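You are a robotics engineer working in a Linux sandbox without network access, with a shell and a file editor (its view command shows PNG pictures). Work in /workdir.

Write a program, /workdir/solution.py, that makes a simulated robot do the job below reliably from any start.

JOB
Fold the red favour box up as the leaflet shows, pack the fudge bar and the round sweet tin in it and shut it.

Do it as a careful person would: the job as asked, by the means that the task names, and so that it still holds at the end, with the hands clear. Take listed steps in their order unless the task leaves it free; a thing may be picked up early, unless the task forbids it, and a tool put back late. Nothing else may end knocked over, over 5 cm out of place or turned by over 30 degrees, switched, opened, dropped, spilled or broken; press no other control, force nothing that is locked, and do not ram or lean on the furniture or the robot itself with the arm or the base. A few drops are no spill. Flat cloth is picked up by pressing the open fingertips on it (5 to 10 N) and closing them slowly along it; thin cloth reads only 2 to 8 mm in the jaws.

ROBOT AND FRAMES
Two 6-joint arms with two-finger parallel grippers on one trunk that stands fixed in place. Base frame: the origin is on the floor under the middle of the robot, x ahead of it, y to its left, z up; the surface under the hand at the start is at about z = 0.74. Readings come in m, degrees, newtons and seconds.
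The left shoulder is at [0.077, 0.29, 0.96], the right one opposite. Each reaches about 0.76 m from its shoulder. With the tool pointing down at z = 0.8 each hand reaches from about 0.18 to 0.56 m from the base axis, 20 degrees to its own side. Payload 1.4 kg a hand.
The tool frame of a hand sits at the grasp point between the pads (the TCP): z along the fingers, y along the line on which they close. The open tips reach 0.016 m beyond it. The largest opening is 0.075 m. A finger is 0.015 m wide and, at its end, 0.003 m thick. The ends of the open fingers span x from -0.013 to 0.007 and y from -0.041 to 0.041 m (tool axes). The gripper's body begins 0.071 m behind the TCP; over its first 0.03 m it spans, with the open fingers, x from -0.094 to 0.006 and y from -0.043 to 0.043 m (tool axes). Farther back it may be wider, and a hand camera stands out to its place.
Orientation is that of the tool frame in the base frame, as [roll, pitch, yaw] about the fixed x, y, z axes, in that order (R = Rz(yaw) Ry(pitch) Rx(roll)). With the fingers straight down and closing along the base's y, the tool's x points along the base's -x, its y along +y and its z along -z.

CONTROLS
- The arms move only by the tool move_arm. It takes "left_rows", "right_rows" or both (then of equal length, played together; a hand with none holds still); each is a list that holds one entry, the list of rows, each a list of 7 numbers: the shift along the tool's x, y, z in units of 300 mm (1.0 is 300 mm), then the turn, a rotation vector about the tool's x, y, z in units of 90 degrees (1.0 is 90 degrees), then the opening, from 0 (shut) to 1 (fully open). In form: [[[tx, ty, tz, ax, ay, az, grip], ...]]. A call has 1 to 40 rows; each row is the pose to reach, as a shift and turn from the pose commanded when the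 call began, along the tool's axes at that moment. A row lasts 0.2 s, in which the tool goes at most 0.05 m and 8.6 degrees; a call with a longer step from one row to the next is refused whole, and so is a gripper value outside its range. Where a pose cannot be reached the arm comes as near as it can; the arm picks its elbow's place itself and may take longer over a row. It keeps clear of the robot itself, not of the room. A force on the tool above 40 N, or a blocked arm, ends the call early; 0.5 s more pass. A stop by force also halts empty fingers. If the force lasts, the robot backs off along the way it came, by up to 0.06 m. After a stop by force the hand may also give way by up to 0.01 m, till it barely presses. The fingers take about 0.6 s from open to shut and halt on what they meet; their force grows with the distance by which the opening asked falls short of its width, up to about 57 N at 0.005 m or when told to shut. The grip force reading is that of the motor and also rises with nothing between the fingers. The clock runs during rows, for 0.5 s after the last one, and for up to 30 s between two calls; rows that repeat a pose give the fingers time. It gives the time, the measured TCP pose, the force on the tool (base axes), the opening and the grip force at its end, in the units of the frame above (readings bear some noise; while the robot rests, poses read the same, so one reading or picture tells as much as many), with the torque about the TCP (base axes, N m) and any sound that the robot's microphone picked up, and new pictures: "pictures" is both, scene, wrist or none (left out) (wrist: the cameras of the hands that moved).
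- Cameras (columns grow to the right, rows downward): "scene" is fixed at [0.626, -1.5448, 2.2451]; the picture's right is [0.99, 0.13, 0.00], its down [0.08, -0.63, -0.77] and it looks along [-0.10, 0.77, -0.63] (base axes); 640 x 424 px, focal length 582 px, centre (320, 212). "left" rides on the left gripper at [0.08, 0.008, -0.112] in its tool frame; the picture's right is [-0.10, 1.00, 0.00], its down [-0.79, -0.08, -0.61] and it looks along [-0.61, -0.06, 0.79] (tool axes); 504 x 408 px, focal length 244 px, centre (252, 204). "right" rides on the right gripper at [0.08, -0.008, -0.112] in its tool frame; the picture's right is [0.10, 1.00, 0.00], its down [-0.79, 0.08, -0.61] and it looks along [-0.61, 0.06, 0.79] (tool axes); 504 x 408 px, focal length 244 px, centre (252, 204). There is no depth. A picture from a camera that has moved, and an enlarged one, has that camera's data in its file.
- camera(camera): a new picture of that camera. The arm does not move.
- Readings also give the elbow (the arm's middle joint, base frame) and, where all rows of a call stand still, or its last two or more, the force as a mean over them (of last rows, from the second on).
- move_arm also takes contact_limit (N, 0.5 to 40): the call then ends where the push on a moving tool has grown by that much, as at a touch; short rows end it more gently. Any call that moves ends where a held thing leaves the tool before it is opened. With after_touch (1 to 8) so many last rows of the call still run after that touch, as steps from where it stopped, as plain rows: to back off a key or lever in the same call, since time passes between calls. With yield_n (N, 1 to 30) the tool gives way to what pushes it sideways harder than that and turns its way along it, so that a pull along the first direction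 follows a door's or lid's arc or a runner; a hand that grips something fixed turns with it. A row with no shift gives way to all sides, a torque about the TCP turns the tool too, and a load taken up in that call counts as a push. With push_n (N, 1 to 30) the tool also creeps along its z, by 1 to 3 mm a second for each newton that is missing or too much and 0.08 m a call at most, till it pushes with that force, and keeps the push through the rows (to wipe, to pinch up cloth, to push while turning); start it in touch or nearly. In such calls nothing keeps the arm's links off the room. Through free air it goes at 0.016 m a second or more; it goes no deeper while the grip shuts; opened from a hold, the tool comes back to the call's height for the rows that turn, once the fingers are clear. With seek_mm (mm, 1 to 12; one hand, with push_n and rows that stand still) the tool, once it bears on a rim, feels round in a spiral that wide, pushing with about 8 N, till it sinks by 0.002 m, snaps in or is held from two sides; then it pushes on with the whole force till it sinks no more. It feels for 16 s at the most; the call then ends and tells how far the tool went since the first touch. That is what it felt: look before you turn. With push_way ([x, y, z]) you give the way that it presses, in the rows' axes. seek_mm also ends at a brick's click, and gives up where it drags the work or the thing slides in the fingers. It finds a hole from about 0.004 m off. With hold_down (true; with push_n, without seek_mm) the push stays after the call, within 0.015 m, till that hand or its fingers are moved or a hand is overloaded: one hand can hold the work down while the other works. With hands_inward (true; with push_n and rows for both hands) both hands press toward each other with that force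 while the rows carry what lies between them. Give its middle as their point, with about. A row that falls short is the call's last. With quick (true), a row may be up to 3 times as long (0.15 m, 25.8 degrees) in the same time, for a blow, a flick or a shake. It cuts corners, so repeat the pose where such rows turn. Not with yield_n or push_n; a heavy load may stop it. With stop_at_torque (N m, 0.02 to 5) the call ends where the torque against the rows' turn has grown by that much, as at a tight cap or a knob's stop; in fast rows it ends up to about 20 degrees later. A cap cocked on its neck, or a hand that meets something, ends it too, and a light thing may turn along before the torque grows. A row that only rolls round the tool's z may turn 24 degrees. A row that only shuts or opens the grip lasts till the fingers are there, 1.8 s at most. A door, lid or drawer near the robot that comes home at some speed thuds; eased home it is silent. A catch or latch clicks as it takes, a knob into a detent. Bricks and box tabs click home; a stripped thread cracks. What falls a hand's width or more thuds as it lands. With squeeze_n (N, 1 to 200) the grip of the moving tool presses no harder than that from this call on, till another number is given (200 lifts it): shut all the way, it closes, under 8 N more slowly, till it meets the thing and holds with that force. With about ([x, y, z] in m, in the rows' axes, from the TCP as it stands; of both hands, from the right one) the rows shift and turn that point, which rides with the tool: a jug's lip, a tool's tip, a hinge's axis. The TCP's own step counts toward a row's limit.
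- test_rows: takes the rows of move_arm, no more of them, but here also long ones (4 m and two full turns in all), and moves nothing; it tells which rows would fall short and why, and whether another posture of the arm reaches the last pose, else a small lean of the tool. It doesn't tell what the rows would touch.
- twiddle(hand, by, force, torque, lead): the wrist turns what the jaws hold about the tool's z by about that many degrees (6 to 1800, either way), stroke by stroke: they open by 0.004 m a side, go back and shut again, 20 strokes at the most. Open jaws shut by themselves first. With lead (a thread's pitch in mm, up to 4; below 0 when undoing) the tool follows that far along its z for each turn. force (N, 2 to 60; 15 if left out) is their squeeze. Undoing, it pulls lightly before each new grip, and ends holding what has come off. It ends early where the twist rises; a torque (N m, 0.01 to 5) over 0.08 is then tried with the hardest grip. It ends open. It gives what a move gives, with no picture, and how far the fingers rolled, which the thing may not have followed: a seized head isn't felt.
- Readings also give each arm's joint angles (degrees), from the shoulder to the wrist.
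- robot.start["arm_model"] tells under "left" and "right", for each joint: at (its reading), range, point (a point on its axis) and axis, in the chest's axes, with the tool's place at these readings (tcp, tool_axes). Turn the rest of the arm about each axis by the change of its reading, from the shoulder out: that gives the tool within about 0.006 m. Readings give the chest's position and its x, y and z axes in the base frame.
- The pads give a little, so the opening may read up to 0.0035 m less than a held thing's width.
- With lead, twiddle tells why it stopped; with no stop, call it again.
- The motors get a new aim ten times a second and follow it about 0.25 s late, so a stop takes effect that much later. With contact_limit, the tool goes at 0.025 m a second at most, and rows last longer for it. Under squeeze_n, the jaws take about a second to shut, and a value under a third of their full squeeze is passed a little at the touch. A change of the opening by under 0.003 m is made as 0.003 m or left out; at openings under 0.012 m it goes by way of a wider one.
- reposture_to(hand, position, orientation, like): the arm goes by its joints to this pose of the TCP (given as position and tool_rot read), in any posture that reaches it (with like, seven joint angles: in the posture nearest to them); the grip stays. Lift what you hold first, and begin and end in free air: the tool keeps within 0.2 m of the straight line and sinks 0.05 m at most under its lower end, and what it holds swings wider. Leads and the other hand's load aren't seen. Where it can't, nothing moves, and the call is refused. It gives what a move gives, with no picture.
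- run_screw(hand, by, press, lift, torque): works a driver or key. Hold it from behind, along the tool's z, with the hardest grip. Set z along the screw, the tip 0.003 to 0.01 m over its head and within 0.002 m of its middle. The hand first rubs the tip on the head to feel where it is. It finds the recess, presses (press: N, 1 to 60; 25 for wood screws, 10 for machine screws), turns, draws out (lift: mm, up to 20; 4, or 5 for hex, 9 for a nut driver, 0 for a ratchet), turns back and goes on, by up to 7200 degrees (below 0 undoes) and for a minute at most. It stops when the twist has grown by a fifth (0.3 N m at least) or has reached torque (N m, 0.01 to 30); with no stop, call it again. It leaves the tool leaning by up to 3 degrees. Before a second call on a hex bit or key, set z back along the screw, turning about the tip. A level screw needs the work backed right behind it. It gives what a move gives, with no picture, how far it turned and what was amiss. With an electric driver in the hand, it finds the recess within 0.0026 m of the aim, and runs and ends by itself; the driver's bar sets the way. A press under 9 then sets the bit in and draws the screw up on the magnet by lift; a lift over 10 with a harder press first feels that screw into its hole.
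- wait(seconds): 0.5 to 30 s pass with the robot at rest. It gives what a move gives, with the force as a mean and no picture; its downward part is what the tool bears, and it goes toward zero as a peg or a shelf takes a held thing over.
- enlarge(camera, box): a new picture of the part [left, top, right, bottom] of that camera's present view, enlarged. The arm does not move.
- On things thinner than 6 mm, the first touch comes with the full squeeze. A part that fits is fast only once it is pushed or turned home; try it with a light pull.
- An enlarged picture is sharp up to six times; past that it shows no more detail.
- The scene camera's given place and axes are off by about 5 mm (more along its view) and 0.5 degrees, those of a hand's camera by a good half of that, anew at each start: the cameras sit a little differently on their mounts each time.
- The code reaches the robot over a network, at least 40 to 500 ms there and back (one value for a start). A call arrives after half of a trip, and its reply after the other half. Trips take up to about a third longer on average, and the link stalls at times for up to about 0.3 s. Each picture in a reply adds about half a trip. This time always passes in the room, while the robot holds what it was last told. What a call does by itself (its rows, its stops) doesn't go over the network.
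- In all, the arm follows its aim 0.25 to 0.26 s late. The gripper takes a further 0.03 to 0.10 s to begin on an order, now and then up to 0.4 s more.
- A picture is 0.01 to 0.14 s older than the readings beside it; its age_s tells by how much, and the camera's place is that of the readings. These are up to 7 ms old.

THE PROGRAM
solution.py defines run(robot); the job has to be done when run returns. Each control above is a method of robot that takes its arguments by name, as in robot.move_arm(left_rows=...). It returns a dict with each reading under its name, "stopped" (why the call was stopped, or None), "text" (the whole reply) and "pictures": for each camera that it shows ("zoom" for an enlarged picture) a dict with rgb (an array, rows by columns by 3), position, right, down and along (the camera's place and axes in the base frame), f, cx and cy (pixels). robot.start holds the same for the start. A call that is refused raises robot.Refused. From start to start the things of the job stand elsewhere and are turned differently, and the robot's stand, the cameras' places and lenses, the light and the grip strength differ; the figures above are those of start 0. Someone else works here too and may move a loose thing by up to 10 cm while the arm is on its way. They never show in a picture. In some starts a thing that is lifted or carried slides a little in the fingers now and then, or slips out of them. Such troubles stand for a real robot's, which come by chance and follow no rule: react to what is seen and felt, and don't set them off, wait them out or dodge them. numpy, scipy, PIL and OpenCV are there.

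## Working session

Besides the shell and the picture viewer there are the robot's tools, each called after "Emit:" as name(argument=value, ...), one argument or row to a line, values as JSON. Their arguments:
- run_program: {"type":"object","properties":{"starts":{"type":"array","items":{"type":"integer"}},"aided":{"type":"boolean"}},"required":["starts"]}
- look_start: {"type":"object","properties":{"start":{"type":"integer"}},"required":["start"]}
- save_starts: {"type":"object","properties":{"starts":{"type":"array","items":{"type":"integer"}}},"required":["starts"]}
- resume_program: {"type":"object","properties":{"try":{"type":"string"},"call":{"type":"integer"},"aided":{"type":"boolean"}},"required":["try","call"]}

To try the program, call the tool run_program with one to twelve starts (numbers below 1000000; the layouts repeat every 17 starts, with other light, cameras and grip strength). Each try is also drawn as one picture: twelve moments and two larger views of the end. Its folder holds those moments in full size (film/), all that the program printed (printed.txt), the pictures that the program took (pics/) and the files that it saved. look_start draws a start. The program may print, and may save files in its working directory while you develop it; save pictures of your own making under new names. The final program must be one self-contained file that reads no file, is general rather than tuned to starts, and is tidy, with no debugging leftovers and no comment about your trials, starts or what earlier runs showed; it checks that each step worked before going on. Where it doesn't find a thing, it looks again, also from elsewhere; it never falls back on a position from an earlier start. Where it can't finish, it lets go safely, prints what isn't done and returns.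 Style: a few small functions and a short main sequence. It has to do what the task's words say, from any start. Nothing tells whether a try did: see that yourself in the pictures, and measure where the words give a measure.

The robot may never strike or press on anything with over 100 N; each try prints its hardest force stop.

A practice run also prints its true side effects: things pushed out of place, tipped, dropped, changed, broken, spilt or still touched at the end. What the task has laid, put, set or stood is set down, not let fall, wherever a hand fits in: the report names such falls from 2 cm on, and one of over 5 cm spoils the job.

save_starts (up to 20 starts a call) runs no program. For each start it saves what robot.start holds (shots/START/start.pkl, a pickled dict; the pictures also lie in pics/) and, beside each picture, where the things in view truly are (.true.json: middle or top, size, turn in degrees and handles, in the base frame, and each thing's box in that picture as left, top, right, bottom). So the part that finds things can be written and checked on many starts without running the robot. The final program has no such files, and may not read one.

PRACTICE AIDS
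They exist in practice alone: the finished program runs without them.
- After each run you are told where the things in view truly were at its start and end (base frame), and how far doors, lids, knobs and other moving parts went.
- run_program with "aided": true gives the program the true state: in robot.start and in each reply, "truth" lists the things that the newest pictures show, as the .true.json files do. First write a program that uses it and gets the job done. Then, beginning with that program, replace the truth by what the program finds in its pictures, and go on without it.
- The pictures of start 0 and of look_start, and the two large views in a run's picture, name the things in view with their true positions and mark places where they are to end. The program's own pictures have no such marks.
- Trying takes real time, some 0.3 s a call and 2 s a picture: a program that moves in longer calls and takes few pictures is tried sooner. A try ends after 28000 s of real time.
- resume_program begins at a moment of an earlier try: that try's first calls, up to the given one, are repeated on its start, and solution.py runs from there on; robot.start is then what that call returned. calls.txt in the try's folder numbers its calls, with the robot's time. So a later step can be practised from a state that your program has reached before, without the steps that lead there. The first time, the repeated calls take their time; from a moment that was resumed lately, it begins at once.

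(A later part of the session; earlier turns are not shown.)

```bash
cd /workdir/dev; cat > /tmp/k.py <<'E'
from kin import *
import base
_e=Rig.expect_box;_f=free_place
def fp(*a):
    p=_f(*a);o.append('->'+I(p*(100,100,1))+':');return p
base.free_place=fp
for n in (8,8,5,5,10,10,0,7):
    rig=rig_at(n);o=[]
    def eb(r,T):
        if sys._getframe(1).f_code.co_name=='drag':
            T=blend(r.box,T,.9);_e(r,T);card=np.concatenate([apply(P,RIMS[k][0][::3]) for k,P in r.panels().items()]);o.append(f"({I(r.tracker.state[SLIDE]*(100,100,1))}){r.room.gap(card,.017).min()*1000-17:.0f}")
        else: _e(r,T)
    Rig.expect_box=eb
    try: drag(rig.left,PINCH_ZONE)
    except Failed as e: o.append('FAIL')
    print(n,*o,report())
E
./py /tmp/k.py
```

```text
8 ->35 24 -19: (34 23 -20)14 (35 24 -20)5 
8 ->35 23 -23: (34 23 -22)11 
5 ->36 22 -43: (33 25 -49)-14 (35 23 -45)5 
5 ->34 23 -47: (33 25 -49)-7 (34 23 -47)5 
10 ->34 11 -66: (33 12 -64)7 drag.l turn 76
10 ->34 10 -61: (32 11 -63)14 (34 10 -63)12 
0 ->35 13 -84: (34 13 -83)16 drag.l turn 68
7 ->34 18 -77: (34 19 -78)14 
```

```bash
cd /workdir/dev; cat > /tmp/e.py <<'E'
from ed import *
sub('f',"rig, place, inertia = arm.rig, free_place(arm.rig, *zone), 0.033","rig, inertia = arm.rig, 0.033")
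sub('f',"        if box_is_at(rig, place, 1.6):","        place = free_place(rig, *zone)\n        if box_is_at(rig, place, 1.6):")
sub('f','''        rig.look()
    if not box_is_at(rig, place, 3):
        raise Failed("the box does not follow the hand")


def carry''','''        rig.look()
    raise Failed("the box does not follow the hand")


def carry''')
E
./py /tmp/e.py; ./py /tmp/k.py | cut -c1-200; X='.+?' ./two 8 5 sur-sl set="RETRY=1" | grep -v '^[+?]'
```

```text
8 ->35 24 -19: (34 23 -20)14 ->35 23 -23: 
8 ->35 23 -22: (34 23 -21)10 ->35 22 -25: 
5 ->38 20 -43: (37 20 -39)-11 ->34 17 -22: (33 18 -26)1 ->37 21 -45: (37 21 -42)-7 ->36 22 -46: 
5 ->37 21 -44: (36 20 -39)-11 ->37 21 -44: 
10 ->34 11 -71: (34 11 -67)7 ->34 11 -66: drag.l turn 73
10 ->34 11 -63: (33 12 -63)5 ->34 11 -62: drag.l turn 74
0 ->35 11 -79: FAIL 
7 ->35 21 -83: (34 21 -86)13 ->34 21 -86: 
== 8
MARK sur 45 t=57 [314 193 -7]
!LIMIT left [105.6  52.2  33.7  -1.4  55.4  40. ]
MARK front 126 t=151 [361 211 -93] fw:70
!LIMIT left [138.9  79.1  29.6  -0.5  58.5  22. ]
!LIMIT left [138.9  54.2  29.4  -0.8  58.6  22.1]
!STOP force [-7. 15. 44.]
Trying again: the left hand was stopped on its way.
! 163 look attempt 0.02** LOST d -66 -146 -130 fw:68/74 bw:25/26
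! 169 look fold_back_wall 0.02** LOST d -66 -146 -130 fw:68/73 bw:25/22 llw:0/6
Trying again: the box is not to be seen.
! 176 look attempt 0.07** LOST d -66 -145 -130 fw:68/73 bw:25/23
! 182 look fold_back_wall 0.22** LOST d -66 -145 -130 fw:68/72 bw:25/22 llw:0/5
Trying again: the box is not to be seen.
! 189 look attempt 0.16** LOST d -66 -145 -130 fw:68/72 bw:25/23
! 195 look fold_back_wall 0.27** LOST d -66 -145 -130 fw:68/71 bw:25/22
! Failed: the box is not to be seen
 real 97s
== 5
MARK sur 45 t=57 [261 248 -32]
MARK front 118 t=141 [354 197 -96] fw:71
Trying again: the box has moved.
Trying again: the box has moved.
! plan hold l 0:j21h42 1:j36h3238
!STOP force [ -0. -35.  57.]
Trying again: the left hand was stopped on its way.
! plan hold l 0:j21h42 1:j36h3257
!STOP force [ -0. -34.  56.]
! Failed: the left hand was stopped on its way
 real 84s
```

```bash
cd /workdir/dev; sed -n '/MARK front/,/look attempt/p' /tmp/loc8/log.txt | cut -c1-150; sed -n '/MARK front/,/plan hold/p' /tmp/loc5/log.txt | cut -c1-150
```

```text
MARK front 126 t=151 [361 211 -93] fw:70
+ 130 look hold 0.96  d 0 0 0 fw:70/70
+ 134 look hold 0.95  d 0 0 0
. 135 hold l -55 -74 31 e 0 2 1 F -1 -2 4 w2.5/0 [364 211 -93] 
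. 136 end_front l -55 -70 32 e 0 1 0 F 0 -1 12 w2.3/0 [364 210 -94] fw:81 
. 138 pin r 95 90 3 e 3 0 1 F 2 -1 29 w-1.8/0  Rf+/bw=9 Rf-/bw=20
!LIMIT left [138.9  79.1  29.6  -0.5  58.5  22. ]
. 139 ift_floor l -57 -30 109 e -2 2 -1 F -1 0 -1 w2.4/0 [378 211 -94 z39 t35] fw:70 bw:35 rwt:-2 riw:-2 
. 140 ift_floor r 94 92 62 e 1 1 -1 F 0 0 0 w-1.8/0  Rf+/bw=9 Rf-/bw=19
. 141 ift_floor l -55 -70 33 e 0 1 0 F 0 -1 1 w2.3/0 [364 210 -94] fw:81 bw:25 
!LIMIT left [138.9  54.2  29.4  -0.8  58.6  22.1]
. 142 end_front l -55 -41 23 e 0 3 1 F 0 6 14 w2.4/0  fw:135 rwt:0 riw:-0 
. 144 end_front l -54 -70 33 e 1 1 1 F 0 -1 1 w2.3/0 [364 209 -94] fw:81 
+ 147 look overfold_front 0.96  d -1 0 0 bw:25/26
. 148 end_front l -55 -71 32 e 0 -1 -1 F 0 0 5 w2.3/0 [364 209 -93] 
. 149 carry l -34 -81 33 e -2 3 0 F 0 1 1 w2.3/0 [354 189 -92 z1 t1] 
. 150 end_front l -59 -74 31 e -1 -3 -2 F 0 -2 5 w2.3/0 [351 191 -92] 
+ 153 look carry 0.96  d 0 0 0
. 154 let_go l -78 -77 81 e 0 0 0 F 0 0 0 w40.0/0 [359 191 -93 z20 t17] fw:67 
? plan pin l 1:c17
!STOP force [-7. 15. 44.]
. 156 pin l -79 13 38 e 0 0 0 F 1 1 4 w3.4/0 [418 334 39] fw:141 rfe:-5 lfe:-5 
Trying again: the left hand was stopped on its way.
. 157 ear_hands l -77 13 41 e 2 0 3 F 1 1 3 w18.6/0 [417 336 38] fw:130 
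. 159 ear_hands r 75 101 63 e 0 0 0 F 0 0 0 w13.2/0  fw:75 
! 163 look attempt 0.02** LOST d -66 -146 -130 fw:68/74 bw:25/26
MARK front 118 t=141 [354 197 -96] fw:71
+ 122 look hold 0.96  d 0 1 0 fw:71/70
+ 126 look hold 0.95  d 0 0 0
. 127 hold l -56 -74 31 e -1 2 1 F -1 -2 6 w2.4/0 [356 198 -95] 
. 128 end_front l -56 -71 32 e 0 0 0 F 0 0 11 w2.3/0 [357 198 -95] fw:81 
. 130 pin r 96 89 2 e 4 -1 0 F 1 -1 29 w-1.8/0 [358 198 -95] Rf+/bw=12 Rf-/bw=16
. 131 ift_floor l -58 -30 108 e -2 3 -1 F -1 0 -1 w2.4/0 [372 198 -96 z39 t34] fw:71 bw:34 
. 132 ift_floor r 95 91 62 e 0 1 0 F 0 0 0 w-1.8/0 [372 198 -96 z40 t34] Rf+/bw=12 Rf-/bw=16
. 133 ift_floor l -56 -71 32 e 0 0 0 F 0 -1 1 w2.3/0 [357 197 -95] fw:81 bw:26 
. 134 end_front l -56 -40 22 e 0 3 0 F -1 4 10 w2.3/0 [358 198 -95] fw:135 
. 136 end_front l -55 -71 32 e 1 0 0 F -1 -1 1 w2.3/0 [356 196 -96 z1 t1] fw:81 
+ 139 look overfold_front 0.95  d -1 1 0 bw:25/25
. 140 end_front l -56 -71 31 e -1 -1 -1 F 1 1 3 w2.4/0 [355 196 -96] 
. 141 carry l -42 -74 32 e -2 -1 0 F -1 -1 2 w2.3/0 [348 182 -97 z1 t1] 
. 142 end_front l -58 -72 31 e -1 -1 -1 F 1 0 4 w2.3/0 [347 182 -97] 
+ 145 look carry 0.94  d 0 1 0
. 146 let_go l -77 -77 81 e 0 0 0 F 0 0 0 w40.0/0 [355 183 -98 z20 t17] fw:67 
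. 148 pin l -92 -3 2 e -2 0 0 F -6 -4 30 w-2.0/0 [393 213 -77] fw:69 bw:24 Lf+/f=28 Lf-/f=3
+ 152 look fold_back_wall 0.95**  d 0 1 0 fw:69/69
Trying again: the box has moved.
. 153 ear_hands l -64 -20 7 e 4 3 6 F 1 1 3 w12.9/0 [392 213 -77] Lf+/f=28 Lf-/f=3
. 155 ear_hands r 210 157 100 e 0 0 0 F 0 0 0 w75.0/0  
+ 159 look attempt 0.96  d 0 0 0 fw:68/68 bw:23/24
+ 163 look hold 0.96  d 0 0 0
+ 167 look hold 0.95  d 0 0 0
. 168 hold l -55 -75 30 e 0 1 0 F 0 0 0 w2.4/0 [393 214 -77] fw:72 
. 169 end_front l -56 -71 31 e -1 0 -1 F 0 0 1 w2.3/0  fw:81 
. 170 carry l -63 -97 32 e 0 3 0 F -1 0 1 w2.4/0 [351 192 -95 z1 t1] 
. 171 end_front l -59 -74 30 e -2 -3 -2 F 1 1 1 w2.4/0 [347 194 -95] 
+ 174 look carry 0.96  d 0 0 0
. 175 let_go l -76 -77 80 e 0 1 0 F 0 0 0 w40.0/0 [355 194 -96 z21 t18] fw:67 
. 177 pin l -92 -3 2 e -2 0 0 F -6 -4 30 w-2.0/0 [375 266 -58] fw:69 Lf+/f=28 Lf-/f=4
+ 181 look fold_back_wall 0.94**  d -1 0 0 fw:69/69
Trying again: the box has moved.
. 182 ear_hands l -24 -6 7 e 4 1 6 F 1 1 3 w12.9/0  Lf+/f=28 Lf-/f=4
. 184 ear_hands r 293 87 100 e 0 0 0 F 0 0 0 w75.0/0 [374 266 -58] 
+ 188 look attempt 0.96  d -1 0 0 fw:68/68 bw:23/24
+ 192 look hold 0.95  d 0 0 0
! plan hold l 0:j21h42 1:j36h3238
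```

```bash
cd /workdir/dev; cat > /tmp/e.py <<'E'
from ed import *
sub('g','''    let_go(rig.left)
    pin(rig.left,''','''    pin(rig.right, [(140, 0)])
    let_go(rig.left)
    pin(rig.left,''')
sub('f',"def pin(arm, spots, panels):","def pin(arm, spots, panels=None):")
sub('f','''        costs = crowding(rig, np.c_[boxes[:, :2, 3], turn_of(rig.box)[2] + turns]) + 1e3 * (abs(starts[:, 0] - 0.4) - 0.13).clip(0)
''','''        awkward = np.maximum(abs(norm(starts - FOOT[arm.hand], axis=1) - 0.46) - 0.12, 0.27 - starts[:, 0]).clip(0)
        costs = crowding(rig, np.c_[boxes[:, :2, 3], turn_of(rig.box)[2] + turns]) + awkward / 0.001
''')
sub('f',"(ATTITUDES[:, 2, 2] < -cos(25)) & (ATTITUDES[:, :3, :3] @ WRIST @ ahead > 0)","(ATTITUDES[:, 2, 2] < -cos(37)) & (ATTITUDES[:, :3, :3] @ WRIST @ ahead > -0.02)")
sub('h','''            with suppress(Failed):
                rig.look()
''','''            with suppress(Failed):
                rig.look(0.6, 0.3, 180)
''')
E
./py /tmp/e.py; sed -i 's/for n in (8,8,5,5,10,10,0,7)/for n in (10,10,0,0,0,7,4)/' /tmp/k.py; ./py /tmp/k.py | cut -c1-200; X='.+?' ./two 8 5 back-sl from=front set="RETRY=1" | grep -v '^[+?]'
```

```text
10 ->35 10 -63: (33 12 -65)11 ->35 10 -60: (34 10 -61)11 ->34 10 -61: 
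10 ->34 10 -61: (33 12 -62)-5 ->34 11 -66: drag.l turn 62
0 ->35 12 -80: (33 13 -81)20 ->35 13 -84: (35 13 -84)9 ->35 13 -84: 
0 ->34 12 -70: (33 12 -70)14 ->34 12 -81: (35 11 -78)7 ->35 11 -78: 
0 ->34 13 -78: (33 14 -78)14 ->35 13 -81: (34 13 -81)11 ->34 13 -81: 
7 ->34 19 -79: (34 19 -79)14 ->34 19 -79: 
4 ->35 14 -40: (34 13 -36)31 ->35 13 -38: 
== 8
!LIMIT left [138.9  79.1  29.6  -0.5  58.5  22. ]
!LIMIT left [138.9  54.2  29.3  -0.7  58.6  22.1]
MARK back 169 t=223 [360 193 -94] fw:68 bw:57 l:3
MARK ears 226 t=317 [371 195 -96] fw:82 bw:54 rfe:93 rbe:91 lfe:92 lbe:91
Trying again: the tabs of the right inner wall have not clicked home.
! 285 look attempt 0.96  d 0 0 0 fw:69/69 bw:55/55 rfe:74/89 rbe:90/89 row:31/34 rwt:43/25 riw:31/48 lfe:99/93 lbe:91/91
! 289 look hold 0.96  d 0 0 0 rfe:82/89 rwt:42/25 riw:32/48
! 293 look hold 0.95  d 0 0 0 rwt:42/25 riw:34/48
! 299 look prop_walls 0.93  d 0 0 0 rwt:43/26 riw:34/49
! 305 look prop_walls 0.83  d 0 0 0 fw:91/90 bw:88/90 row:33/35 rwt:43/26 riw:35/49
! 309 look roll_flap 0.81  d 0 0 0 rwt:41/26 riw:36/49
!STOP force [ -7. -11.  43.]
Trying again: the right hand was stopped on its way.
! 317 look attempt 0.97  d 0 0 0 fw:68/69 bw:50/51 rfe:86/85 rbe:50/84 row:31/33 rwt:36/45 riw:67/56 lfe:93/93 lbe:90/90
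! 321 look hold 0.95  d 0 0 0 rbe:50/84 rwt:36/45 riw:67/56
! 325 look hold 0.95  d 0 0 0 rbe:54/84 rwt:35/45 riw:66/56
! 331 look prop_walls 0.93  d 0 0 0 rbe:59/84 rwt:35/44 riw:66/56
! 337 look prop_walls 0.91  d 0 0 0 fw:91/91 bw:89/89 rbe:58/85 row:33/35 rwt:36/44 riw:65/56
! 341 look roll_flap 0.93  d 0 0 0 rbe:58/86 rwt:35/44 riw:63/55
!STOP force [-2. -9. 39.]
Trying again: the right hand was stopped on its way.
! 349 look attempt 0.30** LOST d 35 99 -2 fw:90/69 bw:89/53 rfe:90/87 rbe:90/79 row:76/31 rwt:45/58 riw:68/22 lfe:93/93 lbe:91/92
! 353 look hold 0.27** LOST d 35 99 -2 fw:90/69 bw:89/53 rfe:90/87 rbe:90/79 row:76/31 rwt:45/58 riw:68/22 lfe:93/93 lbe:91/92
! Failed: the box is not to be seen
 real 131s
== 5
! 161 look fold_back_wall 0.78  d -1 1 0 bw:57/57 rlw:-5/0
MARK back 161 t=213 [343 190 -96] fw:68 bw:57 l:3
! plan hold r 0:h424 1:h45
! plan sweep r 1:c17h218
! 217 look sweep 0.77  d -1 -1 0 fw:82/82 rfe:32/92
Trying again: the right front ear is not folded far enough.
! 225 look attempt 0.87  d 0 0 0 fw:69/69 bw:52/54 rfe:80/91 rbe:91/92 lfe:91/91 lbe:91/90
MARK ears 240 t=328 [347 202 -97] fw:81 bw:53 rfe:91 rbe:92 lfe:91 lbe:90
Trying again: the tabs of the right inner wall have not clicked home.
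! 303 look attempt 0.83  d 0 0 0 fw:69/69 bw:54/55 rfe:89/89 rbe:89/89 row:87/40 rwt:50/45 riw:68/55 lfe:92/93 lbe:92/92
! 307 look hold 0.79  d 0 0 0 row:66/40 riw:66/55
! 311 look hold 0.77  d -1 0 0 row:63/40 riw:63/55
! 317 look prop_walls 0.81*  d 0 0 0 rwt:36/44 riw:63/55
! 323 look prop_walls 0.79  d 0 0 0 fw:90/90 bw:92/92 row:40/40 rwt:36/44 riw:62/55
! 327 look roll_flap 0.83  d 0 1 0 rwt:36/44 riw:64/55
Trying again: the tabs of the right inner wall have not clicked home.
! 342 look attempt 0.82  d -1 -1 0 fw:69/69 bw:54/55 rfe:92/96 rbe:93/93 row:91/32 rwt:38/63 riw:68/113 lfe:92/92 lbe:91/91
! 346 look hold 0.83  d 0 -1 0 row:91/33 rwt:37/63 riw:67/113
! 350 look hold 0.79  d -1 0 0 row:90/33 rwt:36/63 riw:67/113
! 356 look prop_walls 0.77*  d 0 -1 0 row:109/33 rwt:38/67 riw:61/113
! 362 look prop_walls 0.77  d -1 -1 0 fw:90/90 bw:92/92 row:109/34 rwt:38/68 riw:61/113
! 366 look roll_flap 0.80  d -1 0 0 row:106/34 rwt:37/68 riw:61/113
Trying again: the tabs of the right inner wall have not clicked home.
! 381 look attempt 0.84  d -1 0 0 fw:69/69 bw:54/55 rfe:94/95 rbe:91/93 row:101/33 rwt:45/56 riw:68/120 lfe:94/93 lbe:92/92
! 385 look hold 0.82  d -1 -1 0 row:100/33 rwt:45/56 riw:68/120
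! 389 look hold 0.82  d -1 -1 0 row:98/33 rwt:45/56 riw:68/120
! 395 look prop_walls 0.76  d 0 -1 0 row:100/33 rwt:45/56 riw:68/120
! 401 look prop_walls 0.75  d -1 -1 0 fw:90/90 bw:91/92 row:109/33 rwt:45/59 riw:68/120
! plan roll_flap r 1:c651 5:c27
! 405 look roll_flap 0.82  d -1 1 0 row:106/33 rwt:45/59 riw:68/120
! Failed: the tabs of the right inner wall have not clicked home
 real 133s
```

```bash
cd /workdir/dev; for s in 8 5; do sed -n '/MARK ears/,/Trying/p' /tmp/loc$s/log.txt | sed -n '/rop_walls l/,$p' | grep -v '^+' | cut -c1-170; done; grep -n "heard\|click" sim.py | cut -c1-250
```

```text
. 262 rop_walls l -106 -3 59 e -1 0 -1 F -1 3 29 w74.9/0  bw:90 Lf-mid/lbe=17 Lf+mid/lfe=23
. 263 let_go r 78 -65 82 e 0 0 0 F 0 0 0 w40.0/0  
. 271 roll_flap r 104 -1 11 e -1 -1 -1 F 0 0 -1 w8.0/0  fw:92 rfe:90 row:89 rwt:68 riw:113 Rf+/riw=61 Rf-/row=62
. 272 roke_down r 104 -1 10 e 0 0 -1 F 0 0 27 w8.3/0  Rf-/row=29 Rf+/riw=26
. 273 roke_down r 104 -1 9 e 0 0 -2 F 1 1 24 w8.4/0  Rf-/row=23 Rf+/riw=22
. 274 roke_down r 104 -2 5 e 0 -1 -6 F -1 2 16 w8.4/0 [362 195 -93] lfe:94 Rf-/row=15 Rf+/riw=16
. 275 roke_down r 104 -3 2 e 0 -2 -9 F -2 3 12 w8.4/0 [361 195 -93] Rf-/row=10 Rf+/riw=12 Rf+/f=11
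. 276 roke_down r 104 -3 2 e 0 -2 -9 F -1 2 17 w8.5/0  Rf+/f=16 Rf-/row=5 Rf+/riw=11
. 277 roke_down r 104 -3 2 e 0 -2 -9 F -1 2 16 w8.6/0  Rf+/f=18 Rf-/row=3 Rf+/riw=11
. 278 roll_flap r 106 0 91 e 1 0 -1 F 0 0 0 w50.0/0  row:42 rwt:33 riw:56 Rf+/f=15 Rf-/row=61 Rf+/riw=56
Trying again: the tabs of the right inner wall have not clicked home.
. 280 rop_walls l -106 -5 58 e -1 -2 -2 F -1 1 29 w74.8/0  bw:92 Lf-mid/lbe=15 Lf-mid/llw=1 Lf+mid/lfe=19
. 281 let_go r 78 -67 81 e 0 0 0 F 0 0 0 w40.0/0  
. 289 roll_flap r 103 0 11 e -2 0 -1 F -2 -1 -2 w8.1/0  rbe:90 row:89 rwt:69 riw:112 Rf+/riw=70 Rf-/row=63 Rf+top/l=2 Rf+top/rlw=1
. 290 roke_down r 103 0 10 e 0 0 -1 F 0 1 24 w8.3/0  Rf+top/l=1 Rf-/row=29 Rf+/riw=26
. 291 roke_down r 103 0 10 e 0 0 -1 F -1 1 21 w8.4/0  Rf-/row=22 Rf+/riw=22
. 292 roke_down r 103 -1 7 e 0 0 -4 F -2 2 17 w8.5/0  Rf-/row=15 Rf+/riw=17
. 293 roke_down r 103 -2 3 e 0 -2 -8 F -3 3 11 w8.6/0  Rf-/row=10 Rf+/riw=13
. 294 roke_down r 103 -3 1 e 0 -3 -10 F -3 3 12 w8.6/0  Rf+/f=12 Rf-/row=5 Rf+/riw=13
. 295 roke_down r 103 -3 1 e 0 -3 -10 F -2 2 13 w8.7/0  Rf+/f=13 Rf-/row=2 Rf+/riw=11
. 296 roll_flap r 105 0 92 e 0 0 0 F 0 0 0 w50.0/0 [364 206 -94] row:41 rwt:45 riw:56 lfe:93 Rf-/row=57 Rf+/riw=59 Rf+/f=13
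Trying again: the tabs of the right inner wall have not clicked home.
114:                    if norm(d.site(h+'a').xpos-d.site(h+'b').xpos)<.0012: s.heard=getattr(s,'heard','')+'click, click'*(1-int(d.eq_active[m.equality(h).id]));d.eq_active[m.equality(h).id]=1
129:        r=dict(stopped=stopped,text=text,clock=s.d.time,heard=s.__dict__.pop('heard',None))
```

```bash
cd /workdir/dev; cat > /tmp/e.py <<'E'
from ed import *
sub('g',"rig.expect(flap(arm, 76, 45, 68))","rig.expect(flap(arm, 48, 45, 45))")
sub('h',"            rig.bent = set(CREASES) - rig.known.keys()\n","            rig.expect({crease: min(rig.angle(crease), SPRUNG_BACK.get(crease, 90)) for crease in CREASES - rig.known.keys()})\n")
sub('h',"def clear_hands(rig):",'SPRUNG_BACK = {"front wall": 76, "back wall": 62}\n\n\ndef clear_hands(rig):')
sub('exp.py',"        attempt(rig,*step) if RETRY else","        attempt(rig,*step) if RETRY and name not in ONCE else")
sub('exp.py',"RETRY=0","RETRY=0;ONCE=()")
E
./py /tmp/e.py; python3 go.py real 0 sur-end set="RETRY=1;ONCE=('sr','sl','shut')"
```

```text
(no output)
```

Emit:
run_program(
  starts=[12,5,10],
  aided=true,
)

```text
start 12: the program ran to its end; ended at 526 s after 297 calls; force stops 2, the hardest at 49 N; side effects: favour left front ear is still touched; favour left back ear is still touched; picture: runs/064_start12/film.png
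truly, at the start (base frame, m): red favour box middle [0.444, 0.228, 0.741], turned -76.0 degrees; fudge bar middle [0.495, -0.188, 0.758], turned 148.0 degrees; red favour box inside top [0.447, 0.229, 0.743], turned -76.0 degrees; round sweet tin middle [0.434, -0.274, 0.759], turned 144.0 degrees; shredded paper tuft middle [0.378, -0.616, 0.983], turned -60.0 degrees; left small pail handle middle [0.397, -0.658, 0.929], turned to -0.0 degrees (shut 0.0, open 266.0); small tin pail middle [0.362, -0.678, 0.925], turned -60.0 degrees; red favour box front wall middle [0.348, 0.204, 0.741], turned to 0.0 degrees (shut 90.0, open 0.0); shredded paper tuft middle [0.424, -0.695, 0.983], turned -60.0 degrees; red favour box right front ear middle [0.381, 0.073, 0.741], turned to -0.0 degrees (shut 90.0, open 0.0); red favour box left front ear middle [0.316, 0.335, 0.741], turned to -0.0 degrees (shut 90.0, open 0.0); red favour box right outer wall middle [0.477, 0.091, 0.741], turned to 0.0 degrees (shut 90.0, open 0.0); water jug middle [-0.02, -0.57, 0.865], turned 90.0 degrees; red favour box right wall top middle [0.486, 0.056, 0.741], turned to 0.0 degrees (shut 90.0, open 0.0); red favour box left outer wall middle [0.41, 0.365, 0.741], turned to 0.0 degrees (shut 90.0, open 0.0); sweets parts board middle [0.466, -0.229, 0.744], turned 144.0 degrees
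truly, at the end (base frame, m): red favour box middle [0.375, 0.163, 0.743], turned -91.0 degrees; fudge bar middle [0.495, -0.188, 0.758], turned 148.0 degrees; red favour box inside top [0.379, 0.163, 0.744], turned -91.0 degrees; round sweet tin middle [0.434, -0.274, 0.759], turned 144.0 degrees; red favour box left front ear middle [0.339, 0.271, 0.773], turned to 85.5 degrees (shut 90.0, open 0.0); red favour box left back ear middle [0.413, 0.271, 0.773], turned to 83.5 degrees (shut 90.0, open 0.0); red favour box right front ear middle [0.337, 0.057, 0.776], turned to 85.9 degrees (shut 90.0, open 0.0); red favour box left outer wall middle [0.377, 0.304, 0.742], turned to 1.4 degrees (shut 90.0, open 0.0); red favour box left lid wing middle [0.446, 0.285, 0.873], turned to -1.5 degrees (shut 90.0, open 0.0); red favour box front wall middle [0.308, 0.164, 0.775], turned to 89.2 degrees (shut 90.0, open 0.0); red favour box back wall middle [0.442, 0.163, 0.776], turned to 89.9 degrees (shut 90.0, open 0.0); red favour box lid middle [0.444, 0.164, 0.873], turned to -1.5 degrees (shut 90.0, open 0.0); red favour box right outer wall middle [0.374, 0.022, 0.751], turned to 10.5 degrees (shut 90.0, open 0.0); red favour box right back ear middle [0.411, 0.051, 0.776], turned to 76.7 degrees (shut 90.0, open 0.0); red favour box right lid wing middle [0.442, 0.043, 0.876], turned to 1.0 degrees (shut 90.0, open 0.0); red favour box right wall top middle [0.373, -0.013, 0.758], turned to 1.2 degrees (shut 90.0, open 0.0)
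truly, parts that move: left small pail handle turns from 0 (shut) to 266 (open) degrees: -0 at the start, -0 to -0 on the way, -0 at the end; red favour box front wall turns from 90 (shut) to 0 (open) degrees: 0 at the start, 0 to 135.3 on the way, 89.2 at the end; red favour box right front ear turns from 90 (shut) to 0 (open) degrees: -0 at the start, -1.4 to 86.8 on the way, 85.9 at the end; red favour box left front ear turns from 90 (shut) to 0 (open) degrees: -0 at the start, -10.6 to 86.7 on the way, 85.5 at the end; red favour box right outer wall turns from 90 (shut) to 0 (open) degrees: 0 at the start, -0.1 to 36.5 on the way, 10.5 at the end; red favour box right wall top turns from 90 (shut) to 0 (open) degrees: 0 at the start, 0 to 9.9 on the way, 1.2 at the end; red favour box left outer wall turns from 90 (shut) to 0 (open) degrees: 0 at the start, 0 to 4.6 on the way, 1.4 at the end; red favour box left inner wall turns from 90 (shut) to 0 (open) degrees: 0 at the start, 0 to 0.3 on the way, 0.3 at the end

start 5: the program ran to its end; ended at 639 s after 341 calls; force stops 1, the hardest at 40 N; side effects: favour left front ear is still touched; favour left back ear is still touched; picture: runs/064_start5/film.png
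truly, at the start (base frame, m): red favour box middle [0.261, 0.248, 0.741], turned -32.0 degrees; fudge bar middle [0.459, -0.063, 0.758], turned -174.0 degrees; red favour box inside top [0.263, 0.252, 0.743], turned -32.0 degrees; round sweet tin middle [0.463, -0.168, 0.759], turned -178.0 degrees; red favour box back wall middle [0.313, 0.333, 0.741], turned to -0.0 degrees (shut 90.0, open 0.0); red favour box right outer wall middle [0.381, 0.174, 0.741], turned to 0.0 degrees (shut 90.0, open 0.0); red favour box right back ear middle [0.427, 0.26, 0.741], turned to 0.0 degrees (shut 90.0, open 0.0); red favour box front wall middle [0.209, 0.164, 0.741], turned to 0.0 degrees (shut 90.0, open 0.0); red favour box right wall top middle [0.411, 0.155, 0.741], turned to 0.0 degrees (shut 90.0, open 0.0); red favour box right front ear middle [0.324, 0.094, 0.741], turned to -0.0 degrees (shut 90.0, open 0.0); red favour box right inner wall middle [0.441, 0.136, 0.741], turned to 0.0 degrees (shut 90.0, open 0.0); red favour box lid middle [0.364, 0.415, 0.741], turned to 0.0 degrees (shut 90.0, open 0.0); red favour box left outer wall middle [0.141, 0.323, 0.741], turned to 0.0 degrees (shut 90.0, open 0.0); red favour box left back ear middle [0.198, 0.402, 0.741], turned to 0.0 degrees (shut 90.0, open 0.0); red favour box right lid wing middle [0.468, 0.352, 0.741], turned to 0.0 degrees (shut 90.0, open 0.0); water jug middle [0.425, -0.665, 0.865], turned 135.0 degrees
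truly, at the end (base frame, m): red favour box middle [0.343, 0.178, 0.741], turned -98.0 degrees; fudge bar middle [0.461, -0.072, 0.758], turned -173.0 degrees; red favour box inside top [0.347, 0.178, 0.743], turned -98.0 degrees; round sweet tin middle [0.467, -0.177, 0.759], turned -177.0 degrees; red favour box right inner wall middle [0.326, 0.059, 0.813], turned to 65.6 degrees (shut 90.0, open 0.0); red favour box left front ear middle [0.321, 0.29, 0.772], turned to 84.7 degrees (shut 90.0, open 0.0); red favour box left back ear middle [0.392, 0.279, 0.772], turned to 86.8 degrees (shut 90.0, open 0.0); red favour box right wall top middle [0.323, 0.03, 0.795], turned to 37.9 degrees (shut 90.0, open 0.0); red favour box right lid wing middle [0.391, 0.049, 0.873], turned to -1.3 degrees (shut 90.0, open 0.0); red favour box right front ear middle [0.293, 0.078, 0.772], turned to 88.0 degrees (shut 90.0, open 0.0); red favour box right outer wall middle [0.325, 0.051, 0.767], turned to 50.7 degrees (shut 90.0, open 0.0); red favour box right back ear middle [0.364, 0.069, 0.772], turned to 88.3 degrees (shut 90.0, open 0.0); red favour box left outer wall middle [0.362, 0.318, 0.742], turned to 0.5 degrees (shut 90.0, open 0.0); red favour box left lid wing middle [0.423, 0.29, 0.873], turned to -1.4 degrees (shut 90.0, open 0.0); red favour box front wall middle [0.277, 0.187, 0.774], turned to 90.9 degrees (shut 90.0, open 0.0); red favour box back wall middle [0.408, 0.17, 0.774], turned to 91.4 degrees (shut 90.0, open 0.0)
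truly, parts that move: red favour box back wall turns from 90 (shut) to 0 (open) degrees: -0 at the start, -0 to 120.4 on the way, 91.4 at the end; red favour box right outer wall turns from 90 (shut) to 0 (open) degrees: 0 at the start, -0.1 to 90.5 on the way, 50.7 at the end; red favour box right back ear turns from 90 (shut) to 0 (open) degrees: 0 at the start, 0 to 107 on the way, 88.3 at the end; red favour box front wall turns from 90 (shut) to 0 (open) degrees: 0 at the start, 0 to 135.6 on the way, 90.9 at the end; red favour box right wall top turns from 90 (shut) to 0 (open) degrees: 0 at the start, 0 to 70.3 on the way, 37.9 at the end; red favour box right front ear turns from 90 (shut) to 0 (open) degrees: -0 at the start, -1.7 to 115.5 on the way, 88 at the end; red favour box right inner wall turns from 90 (shut) to 0 (open) degrees: 0 at the start, 0 to 113.8 on the way, 65.6 at the end; red favour box lid turns from 90 (shut) to 0 (open) degrees: 0 at the start, -1.3 to 7.9 on the way, -1.3 at the end

start 10: the program ran to its end; ended at 659 s after 364 calls; force stops 1, the hardest at 50 N; side effects: favour front is still touched; picture: runs/064_start10/film.png
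truly, at the start (base frame, m): red favour box middle [0.265, 0.15, 0.741], turned -37.0 degrees; fudge bar middle [0.592, -0.046, 0.758], turned -151.0 degrees; red favour box inside top [0.267, 0.153, 0.743], turned -37.0 degrees; round sweet tin middle [0.637, -0.141, 0.759], turned -155.0 degrees; red favour box back wall middle [0.324, 0.229, 0.741], turned to -0.0 degrees (shut 90.0, open 0.0); red favour box right outer wall middle [0.377, 0.065, 0.741], turned to 0.0 degrees (shut 90.0, open 0.0); red favour box front wall middle [0.205, 0.071, 0.741], turned to 0.0 degrees (shut 90.0, open 0.0); red favour box right back ear middle [0.431, 0.147, 0.741], turned to 0.0 degrees (shut 90.0, open 0.0); red favour box right front ear middle [0.314, -0.009, 0.741], turned to -0.0 degrees (shut 90.0, open 0.0); red favour box right wall top middle [0.406, 0.044, 0.741], turned to 0.0 degrees (shut 90.0, open 0.0); red favour box right inner wall middle [0.434, 0.022, 0.741], turned to 0.0 degrees (shut 90.0, open 0.0); red favour box left outer wall middle [0.152, 0.234, 0.741], turned to 0.0 degrees (shut 90.0, open 0.0); red favour box lid middle [0.383, 0.307, 0.741], turned to 0.0 degrees (shut 90.0, open 0.0); red favour box left back ear middle [0.215, 0.309, 0.741], turned to 0.0 degrees (shut 90.0, open 0.0); red favour box left front ear middle [0.098, 0.152, 0.741], turned to -0.0 degrees (shut 90.0, open 0.0); red favour box right lid wing middle [0.48, 0.235, 0.741], turned to 0.0 degrees (shut 90.0, open 0.0)
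truly, at the end (base frame, m): red favour box middle [0.37, 0.134, 0.741], turned -88.0 degrees; fudge bar middle [0.594, -0.05, 0.758], turned -149.0 degrees; red favour box inside top [0.374, 0.134, 0.743], turned -88.0 degrees; round sweet tin middle [0.641, -0.144, 0.759], turned -154.0 degrees; red favour box right back ear middle [0.442, 0.022, 0.784], turned to 70.8 degrees (shut 90.0, open 0.0); red favour box left front ear middle [0.331, 0.239, 0.772], turned to 86.4 degrees (shut 90.0, open 0.0); red favour box front wall middle [0.305, 0.131, 0.774], turned to 92.0 degrees (shut 90.0, open 0.0); red favour box right outer wall middle [0.376, -0.007, 0.742], turned to 0.0 degrees (shut 90.0, open 0.0); red favour box right front ear middle [0.339, 0.025, 0.772], turned to 85.4 degrees (shut 90.0, open 0.0); red favour box right wall top middle [0.377, -0.043, 0.742], turned to 0.3 degrees (shut 90.0, open 0.0); red favour box left outer wall middle [0.365, 0.275, 0.742], turned to 0.1 degrees (shut 90.0, open 0.0); red favour box right lid wing middle [0.532, 0.018, 0.836], turned to 0.5 degrees (shut 90.0, open 0.0); red favour box right inner wall middle [0.378, -0.078, 0.742], turned to -0.1 degrees (shut 90.0, open 0.0); red favour box left wall top middle [0.363, 0.31, 0.742], turned to 0.1 degrees (shut 90.0, open 0.0); red favour box left back ear middle [0.433, 0.246, 0.784], turned to 79.6 degrees (shut 90.0, open 0.0); red favour box back wall middle [0.459, 0.137, 0.765], turned to 46.1 degrees (shut 90.0, open 0.0)
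truly, parts that move: red favour box back wall turns from 90 (shut) to 0 (open) degrees: -0 at the start, -0.1 to 120.5 on the way, 46.1 at the end; red favour box right outer wall turns from 90 (shut) to 0 (open) degrees: 0 at the start, -0.1 to 1.8 on the way, 0 at the end; red favour box front wall turns from 90 (shut) to 0 (open) degrees: 0 at the start, 0 to 136.1 on the way, 92 at the end; red favour box right back ear turns from 90 (shut) to 0 (open) degrees: 0 at the start, -2.3 to 72.7 on the way, 70.8 at the end; red favour box right front ear turns from 90 (shut) to 0 (open) degrees: -0 at the start, -2.1 to 86.2 on the way, 85.4 at the end; red favour box right wall top turns from 90 (shut) to 0 (open) degrees: 0 at the start, 0 to 0.6 on the way, 0.3 at the end; red favour box right inner wall turns from 90 (shut) to 0 (open) degrees: 0 at the start, -0.1 to 0 on the way, -0.1 at the end; red favour box left outer wall turns from 90 (shut) to 0 (open) degrees: 0 at the start, 0 to 1.9 on the way, 0.1 at the end
```

```bash
cd /workdir/dev; X='.+?' W=130 ./logs 064; sed -n '/MARK ears/,$p' ../runs/064_start5/log.txt | sed -n '/rop_walls l/,$p' | grep -v '^+' | cut -c1-130
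```

```text
== 064_start10
MARK sur 46 t=78 [265 150 -37]
!LIMIT left [97.8 49.5 42.5 -0.5 53.4 53.1]
MARK front 128 t=190 [344 168 -87] fw:76
!NOTE 172 stopped in row 4 (left hand):  at 50 N 
Trying again: the left hand was stopped on its way.
MARK back 223 t=366 [342 161 -87] fw:74 bw:59
Trying again: the box has moved.
! 273 look sweep 0.55**  d -2 5 -1 fw:83/84 lfe:90/87
Trying again: the right back ear is not folded far enough.
Trying again: the right back ear is not folded far enough.
! 355 look sweep 0.69**  d 1 1 0 fw:82/82 rfe:97/85
MARK ears 355 t=641 [370 134 -88] fw:82 bw:46 rfe:85 rbe:72 lfe:86 lbe:80
! <run_path>.Failed: the right back ear is not folded far enough
== 064_start12
MARK sur 45 t=76 [444 228 -76]
!LIMIT left [99.8 45.5 39.  -4.9 53.9 46.6]
MARK front 134 t=191 [360 173 -87] fw:75
!NOTE 160 stopped in row 4 (left hand):  at 41 N 
Trying again: the left hand was stopped on its way.
MARK back 182 t=302 [365 166 -89] fw:66 bw:59
Trying again: the right back ear is not folded far enough.
MARK ears 264 t=462 [372 147 -91] fw:82 bw:45 rfe:86 rbe:78 lfe:86 lbe:84
!NOTE 272 stopped in row 7 (left hand):  at 49 N 
! 297 look prop_walls 0.83  d 0 2 0 fw:90/89 bw:89/90 rfe:91/86 row:11/10
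! <run_path>.Failed: the right outer wall is not folded far enough
== 064_start5
MARK sur 45 t=76 [261 248 -32]
!NOTE 51 stopped in row 9 (left hand):  at 40 N 
Trying again: the left hand was stopped on its way.
!NOTE 168 left hand  (row 17: the arm would meet the robot's body; short by 0.01 m and 5.0 degrees)
!NEAR trunk 8 L6(-44 -29 -86)@180 173 883; self 147 L4(0 0 -10)@199 192 974; any -2 L6(-44 -29 -86)@180 173 883;
!LIMIT left [100.9  50.4  33.2  -5.   57.2  39.5]
MARK front 181 t=285 [336 191 -98] fw:76
!LIMIT left [135.2  82.8  26.6  -0.2  62.5  20.1]
MARK back 224 t=374 [333 187 -95] fw:78 bw:60
! 288 look sweep 0.71**  d 1 -2 0 fw:81/82 rfe:96/85
MARK ears 288 t=519 [350 165 -99] fw:82 bw:44 rfe:85 rbe:86 lfe:87 lbe:79
! 294 look carry 0.72**  d 0 -1 0 rfe:99/85
! 299 look raise_flap 0.66**  d 0 0 0 rfe:99/85
! plan hold r 0:h185 1:h19
! <run_path>.Failed: the tabs of the right inner wall have not clicked home
. 324 rop_walls l -111 -6 56 e -1 -4 -4 F 0 2 16 w75.0/0 [341 177 -99] bw:92 l:-1 rbe:88 lbe:86 
. 325 let_go r 82 -60 74 e 1 6 -2 F -2 1 -1 w40.1/0  
. 333 roll_flap r 106 14 33 e 1 14 21 F 5 -11 29 w11.8/48 [343 178 -98] rfe:92 rbe:92 row:90 rwt:70 riw:103 
. 334 roll_flap r 109 15 32 e 4 15 20 F 1 -5 30 w8.8/57  rfe:90 rbe:90 rwt:66 riw:114 
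. 335 roke_down r 112 14 29 e 3 0 -3 F 1 -6 27 w9.0/23  
. 336 roke_down r 112 14 29 e 3 -1 -3 F -1 -4 27 w9.0/18  rwt:68 riw:112 
. 337 roke_down r 112 13 27 e 3 -1 -5 F 1 -2 27 w9.2/12  
. 338 roke_down r 112 13 27 e 3 -1 -5 F 1 -3 27 w9.2/12  
. 339 roke_down r 112 13 26 e 3 -2 -6 F 1 -2 27 w9.5/7  
. 340 roke_down r 112 13 26 e 3 -2 -6 F 1 -1 28 w9.5/8  
. 341 roll_flap r 107 6 91 e 2 6 -1 F 0 0 -2 w50.4/0  rfe:88 row:51 rwt:38 riw:66 lfe:85 
! <run_path>.Failed: the tabs of the right inner wall have not clicked home
. 341  l -71 -4 60 e -2 -3 -5 F 0 1 19 w74.5/0  
. 341  r 107 6 91 e 2 6 -1 F 0 0 -2 w50.4/0  
```

```bash
cd /workdir/dev; sed -n '333,336p' ../runs/064_start5/calls.txt | cut -c1-300; cat > /tmp/k.py <<'E'
from kin import *
for pl in ((.343,.178,-98),(.365,.203,-87),(.354,.003,-88)):
    rig=rig_at(5,0,pl,fw=89,bw=89,rfe=87,rbe=87,lfe=87,lbe=87,row=42)
    roll_flap(rig.right);print(pl,report());print(*[t[1] for t in TRACE[5:12:2]],sep='\n')
E
./py /tmp/k.py; ls ../runs/064_start5 | grep -v look | tr '\n' ' '
```

```text
333 626.6 s move_arm
334 628.7 s move_arm
335 630.2 s move_arm
336 631.5 s move_arm
(0.343, 0.178, -98) roll_flap.r card -8 fw/L6(-49 -8 -39)
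[8 l/L6(85 -4 -120)] 0 -4 9|0 9 4 q 67 42 94 38 21 -106
[-8 fw/L6(-49 -8 -39)] 0 -4 9|0 9 4 q 68 47 92 36 21 -105
[-7 fw/L6(-49 -8 -39)] 0 -4 9|0 9 4 q 68 50 91 33 21 -105
[1000 ] 0 -4 9|0 9 4 q 67 48 94 32 21 -106
(0.365, 0.203, -87) 
[32 ] 0 -6 8|0 -8 -6 q 59 44 88 25 30 50
[10 rwt/L6(-1 -8 -35)] 0 -5 9|0 -9 -5 q 57 51 78 33 23 50
[1 row/L6(-18 -6 -28)] 0 -4 9|0 -9 -4 q 55 58 68 41 17 50
[1000 ] 0 -4 9|0 -9 -4 q 54 56 71 40 17 49
(0.354, 0.003, -88) 
[11 ] 0 -5 9|0 -9 -5 q 38 17 130 8 17 32
[10 ] 0 -4 9|0 -9 -4 q 38 24 126 9 15 33
[1 row/L6(-18 -6 -28)] 0 -4 9|0 -9 -4 q 37 28 122 11 12 33
[1000 ] 0 -4 9|0 -9 -4 q 36 27 123 11 12 32
calls.txt film film.png log.txt mark_back.pkl mark_ears.pkl mark_front.pkl mark_sur.pkl pics printed.txt sight0043.pkl sight0045.pkl solution.py 
```

```bash
cd /workdir/runs; grep -v '^[+?]' 064_start12/log.txt | grep -B6 -A3 'NOTE 160' | cut -c1-140; grep -v '^[+?]' 064_start10/log.txt | grep -B3 -A3 'NOTE 172' | cut -c1-140; grep -v '^[+?]' 064_start5/log.txt | grep -A1 'NOTE 51' | cut -c1-140; echo; sed -n '/MARK back/,$p' 064_start12/log.txt | grep -v '^+\|end_front\|let_go\|hold ' | head -24 | cut -c1-140
```

```text
. 148 ift_floor r 97 89 56 e -1 3 0 F 0 1 -2 w0.0/34 [375 174 -88 z39 t35] 
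. 149 ift_floor l -57 -73 31 e -1 -2 0 F 0 2 -2 w2.2/51 [357 173 -87] fw:83 bw:26 
. 150 end_front l -55 -43 24 e 2 0 2 F 0 2 7 w2.2/51 [364 171 -86] fw:135 
. 152 end_front l -56 -76 31 e 0 -5 0 F 1 0 6 w2.2/51 [352 172 -87] fw:84 
. 157 pin r 146 -4 -2 e 6 -4 -4 F 0 -2 20 w0.0/34 [357 172 -87] 
. 158 let_go l -80 -66 83 e 0 4 1 F 0 0 -1 w40.1/0  fw:78 
!NOTE 160 stopped in row 4 (left hand):  at 41 N 
. 160 pin l -84 -11 19 e 0 0 0 F -4 -1 2 w0.0/0 [364 167 -89] fw:67 lfe:-11 
Trying again: the left hand was stopped on its way.
. 161 ear_hands l -84 -11 19 e 0 0 0 F -1 -1 1 w14.9/0  
. 164 end_front l -59 -70 27 e 0 0 1 F -7 -2 23 w2.2/58  fw:82 
. 169 pin r 144 -5 -2 e 4 -5 -3 F -2 0 23 w0.0/42  
. 170 let_go l -76 -74 79 e 1 4 1 F 0 0 -1 w40.1/0  fw:78 
!NOTE 172 stopped in row 4 (left hand):  at 50 N 
. 172 pin l -84 -17 8 e 0 0 0 F -3 -2 5 w0.0/0 [334 164 -88] fw:75 lfe:-3 
Trying again: the left hand was stopped on its way.
. 173 ear_hands l -84 -17 8 e 0 0 0 F -7 -1 5 w15.0/0  
!NOTE 51 stopped in row 9 (left hand):  at 40 N 
. 51 drag l -36 -8 4 e 0 0 0 F 1 -1 2 w0.0/0 [265 240 -31] 

MARK back 182 t=302 [365 166 -89] fw:66 bw:59
. 197 sweep l -116 41 53 e 0 -1 -3 F 0 1 -1 w0.0/35 [367 155 -90 z3 t2] bw:46 lbe:85 
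. 206 sweep l -117 -21 29 e 0 -1 -3 F -2 3 -1 w0.0/35 [361 154 -90 z2 t1] lfe:87 
. 226 sweep r 120 53 70 e 3 -2 9 F -1 1 -2 w0.0/39  bw:57 rbe:16 
Trying again: the right back ear is not folded far enough.
. 230 ear_hands r 123 50 79 e 3 -3 10 F 0 1 -2 w14.9/0  
. 233 ear_hands l -80 -62 71 e 0 0 -3 F -1 -2 1 w55.1/0  
. 252 sweep r 119 43 67 e 3 -3 9 F 0 1 -2 w0.0/39  bw:45 rbe:78 
. 261 sweep r 118 -22 44 e 1 -1 11 F -2 3 -1 w0.0/39 [372 147 -91] rfe:87 
MARK ears 264 t=462 [372 147 -91] fw:82 bw:45 rfe:86 rbe:78 lfe:86 lbe:84
. 270 lip_under l -71 -74 53 e -5 3 -3 F 0 0 -1 w2.2/51 [370 160 -90 z23 t10] fw:69 low:5 
. 271 lip_under r 197 1 26 e 5 1 12 F 5 -1 3 w0.0/39 [362 173 -89 z16 t8] fw:71 row:5 rwt:3 riw:3 
!NOTE 272 stopped in row 7 (left hand):  at 49 N 
. 272 lip_under l -71 -85 26 e 0 0 0 F 1 -1 8 w2.2/51 [361 165 -88] fw:79 bw:47 row:11 rwt:10 riw:9 low:1 
. 273 aise_flap r 191 -1 67 e 4 -1 9 F 0 0 2 w0.0/39 [360 165 -88] row:36 rwt:1 riw:1 
. 293 rop_walls l -107 -4 57 e 1 -1 -3 F 0 4 21 w74.9/0 [375 163 -91 z2 t1] bw:90 l:-2 row:10 
! 297 look prop_walls 0.83  d 0 2 0 fw:90/89 bw:89/90 rfe:91/86 row:11/10
! <run_path>.Failed: the right outer wall is not folded far enough
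. 297  l -66 -4 62 e 1 -1 -4 F 0 4 21 w74.5/0  
. 297  r 81 -66 91 e 0 2 3 F 0 0 -1 w39.4/0  
```

```bash
cd /workdir/runs; for d in 058_start0 058_start14 059_* 060* 061_* 063_start9; do grep -A14 -m1 'left the tool' $d/log.txt | grep -E 'NOTE|^\. [0-9]+ \S* l ' | head -4 | cut -c1-100; done; cd ../dev; ./py -c "
from base import *
np.set_printoptions(precision=0)
for d,lo,hi in (('063_start9',230,290),('064_start12',150,200)):
  for f in sorted(glob.glob('../runs/'+d+'/look*.pkl')):
    n=int(f[-8:-4])
    if lo<n<hi:
        s=pickle.load(open(f,'rb'));print(n,*[1000*(np.array(s['readings'][h+'_position'])-a['command'][:3,3]) for h,a in zip(('left','right'),s['arms'])],end='; ')
  print()
"; grep -h -m1 -A1 "commanded" ../runs/02[3-9]*/log.txt ../runs/03[0-5]*/log.txt | grep commanded | cut -c1-400 | sort -u | head -3
```

```text
!NOTE 104 stopped in row 15 (left hand): the held thing left the tool
. 105 oop_front l 66 -72 36 e -2 1 0 F 2 -2 0 w2.5 [352 213 -26] fw:73 
. 106 end_front l 65 -68 36 e -1 4 0 F 3 0 1 w2.4 [354 218 -26] fw:80 
. 107 end_front l 65 -68 35 e -1 4 -1 F -4 0 4 w2.4  
!NOTE 241 stopped in row 2 (right hand): the held thing left the tool
. 252 ear_hands l -59 0 98 e 11 4 33 F 0 -1 -1 w75.1/0 [375 189 -87] fw:79 bw:67 rfe:84 rbe:86 row:5
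232 [  4. -20.  34.] [ 2.  2. -2.]; 236 [  4. -20.  34.] [-1. -3. -5.]; 258 [ 0. 11. 12.] [ 2. -0. -2.]; 262 [ 0. 11. 12.] [ 3. -0. -2.]; 268 [-2. -1.  1.] [ 2. -1. -2.]; 275 [ 9. -3.  3.] [ 2. -1. -2.]; 280 [ 2.  0. -1.] [ 2. -1. -2.]; 284 [ 1. -0. -1.] [-4. -1.  0.]; 
155 [-6. -1. -0.] [-0.  2. -2.]; 167 [ 0. -3. -3.] [ 1.  2. 13.]; 175 [  2. -28.  33.] [-2. -3.  8.]; 182 [ 3. -1.  5.] [ 3. -1.  7.]; 186 [ 1. -2.  0.] [ 3. -0.  8.]; 190 [ 1. -2.  0.] [-2. -3. 14.]; 196 [ 2.  2. -2.] [ 5.  6. 15.]; 
  NOTE 138 stopped in row 1 (right hand): the force on the tool passed its limit at 44 N (the readings are from after the stop); the commanded pose is now the measured one
  NOTE 143 stopped in row 2 (right hand): the held thing left the tool; the commanded pose is now the measured one
  NOTE 147 stopped in row 2 (right hand): the force on the tool passed its limit at 42 N (the readings are from after the stop); the commanded pose is now the measured one
```

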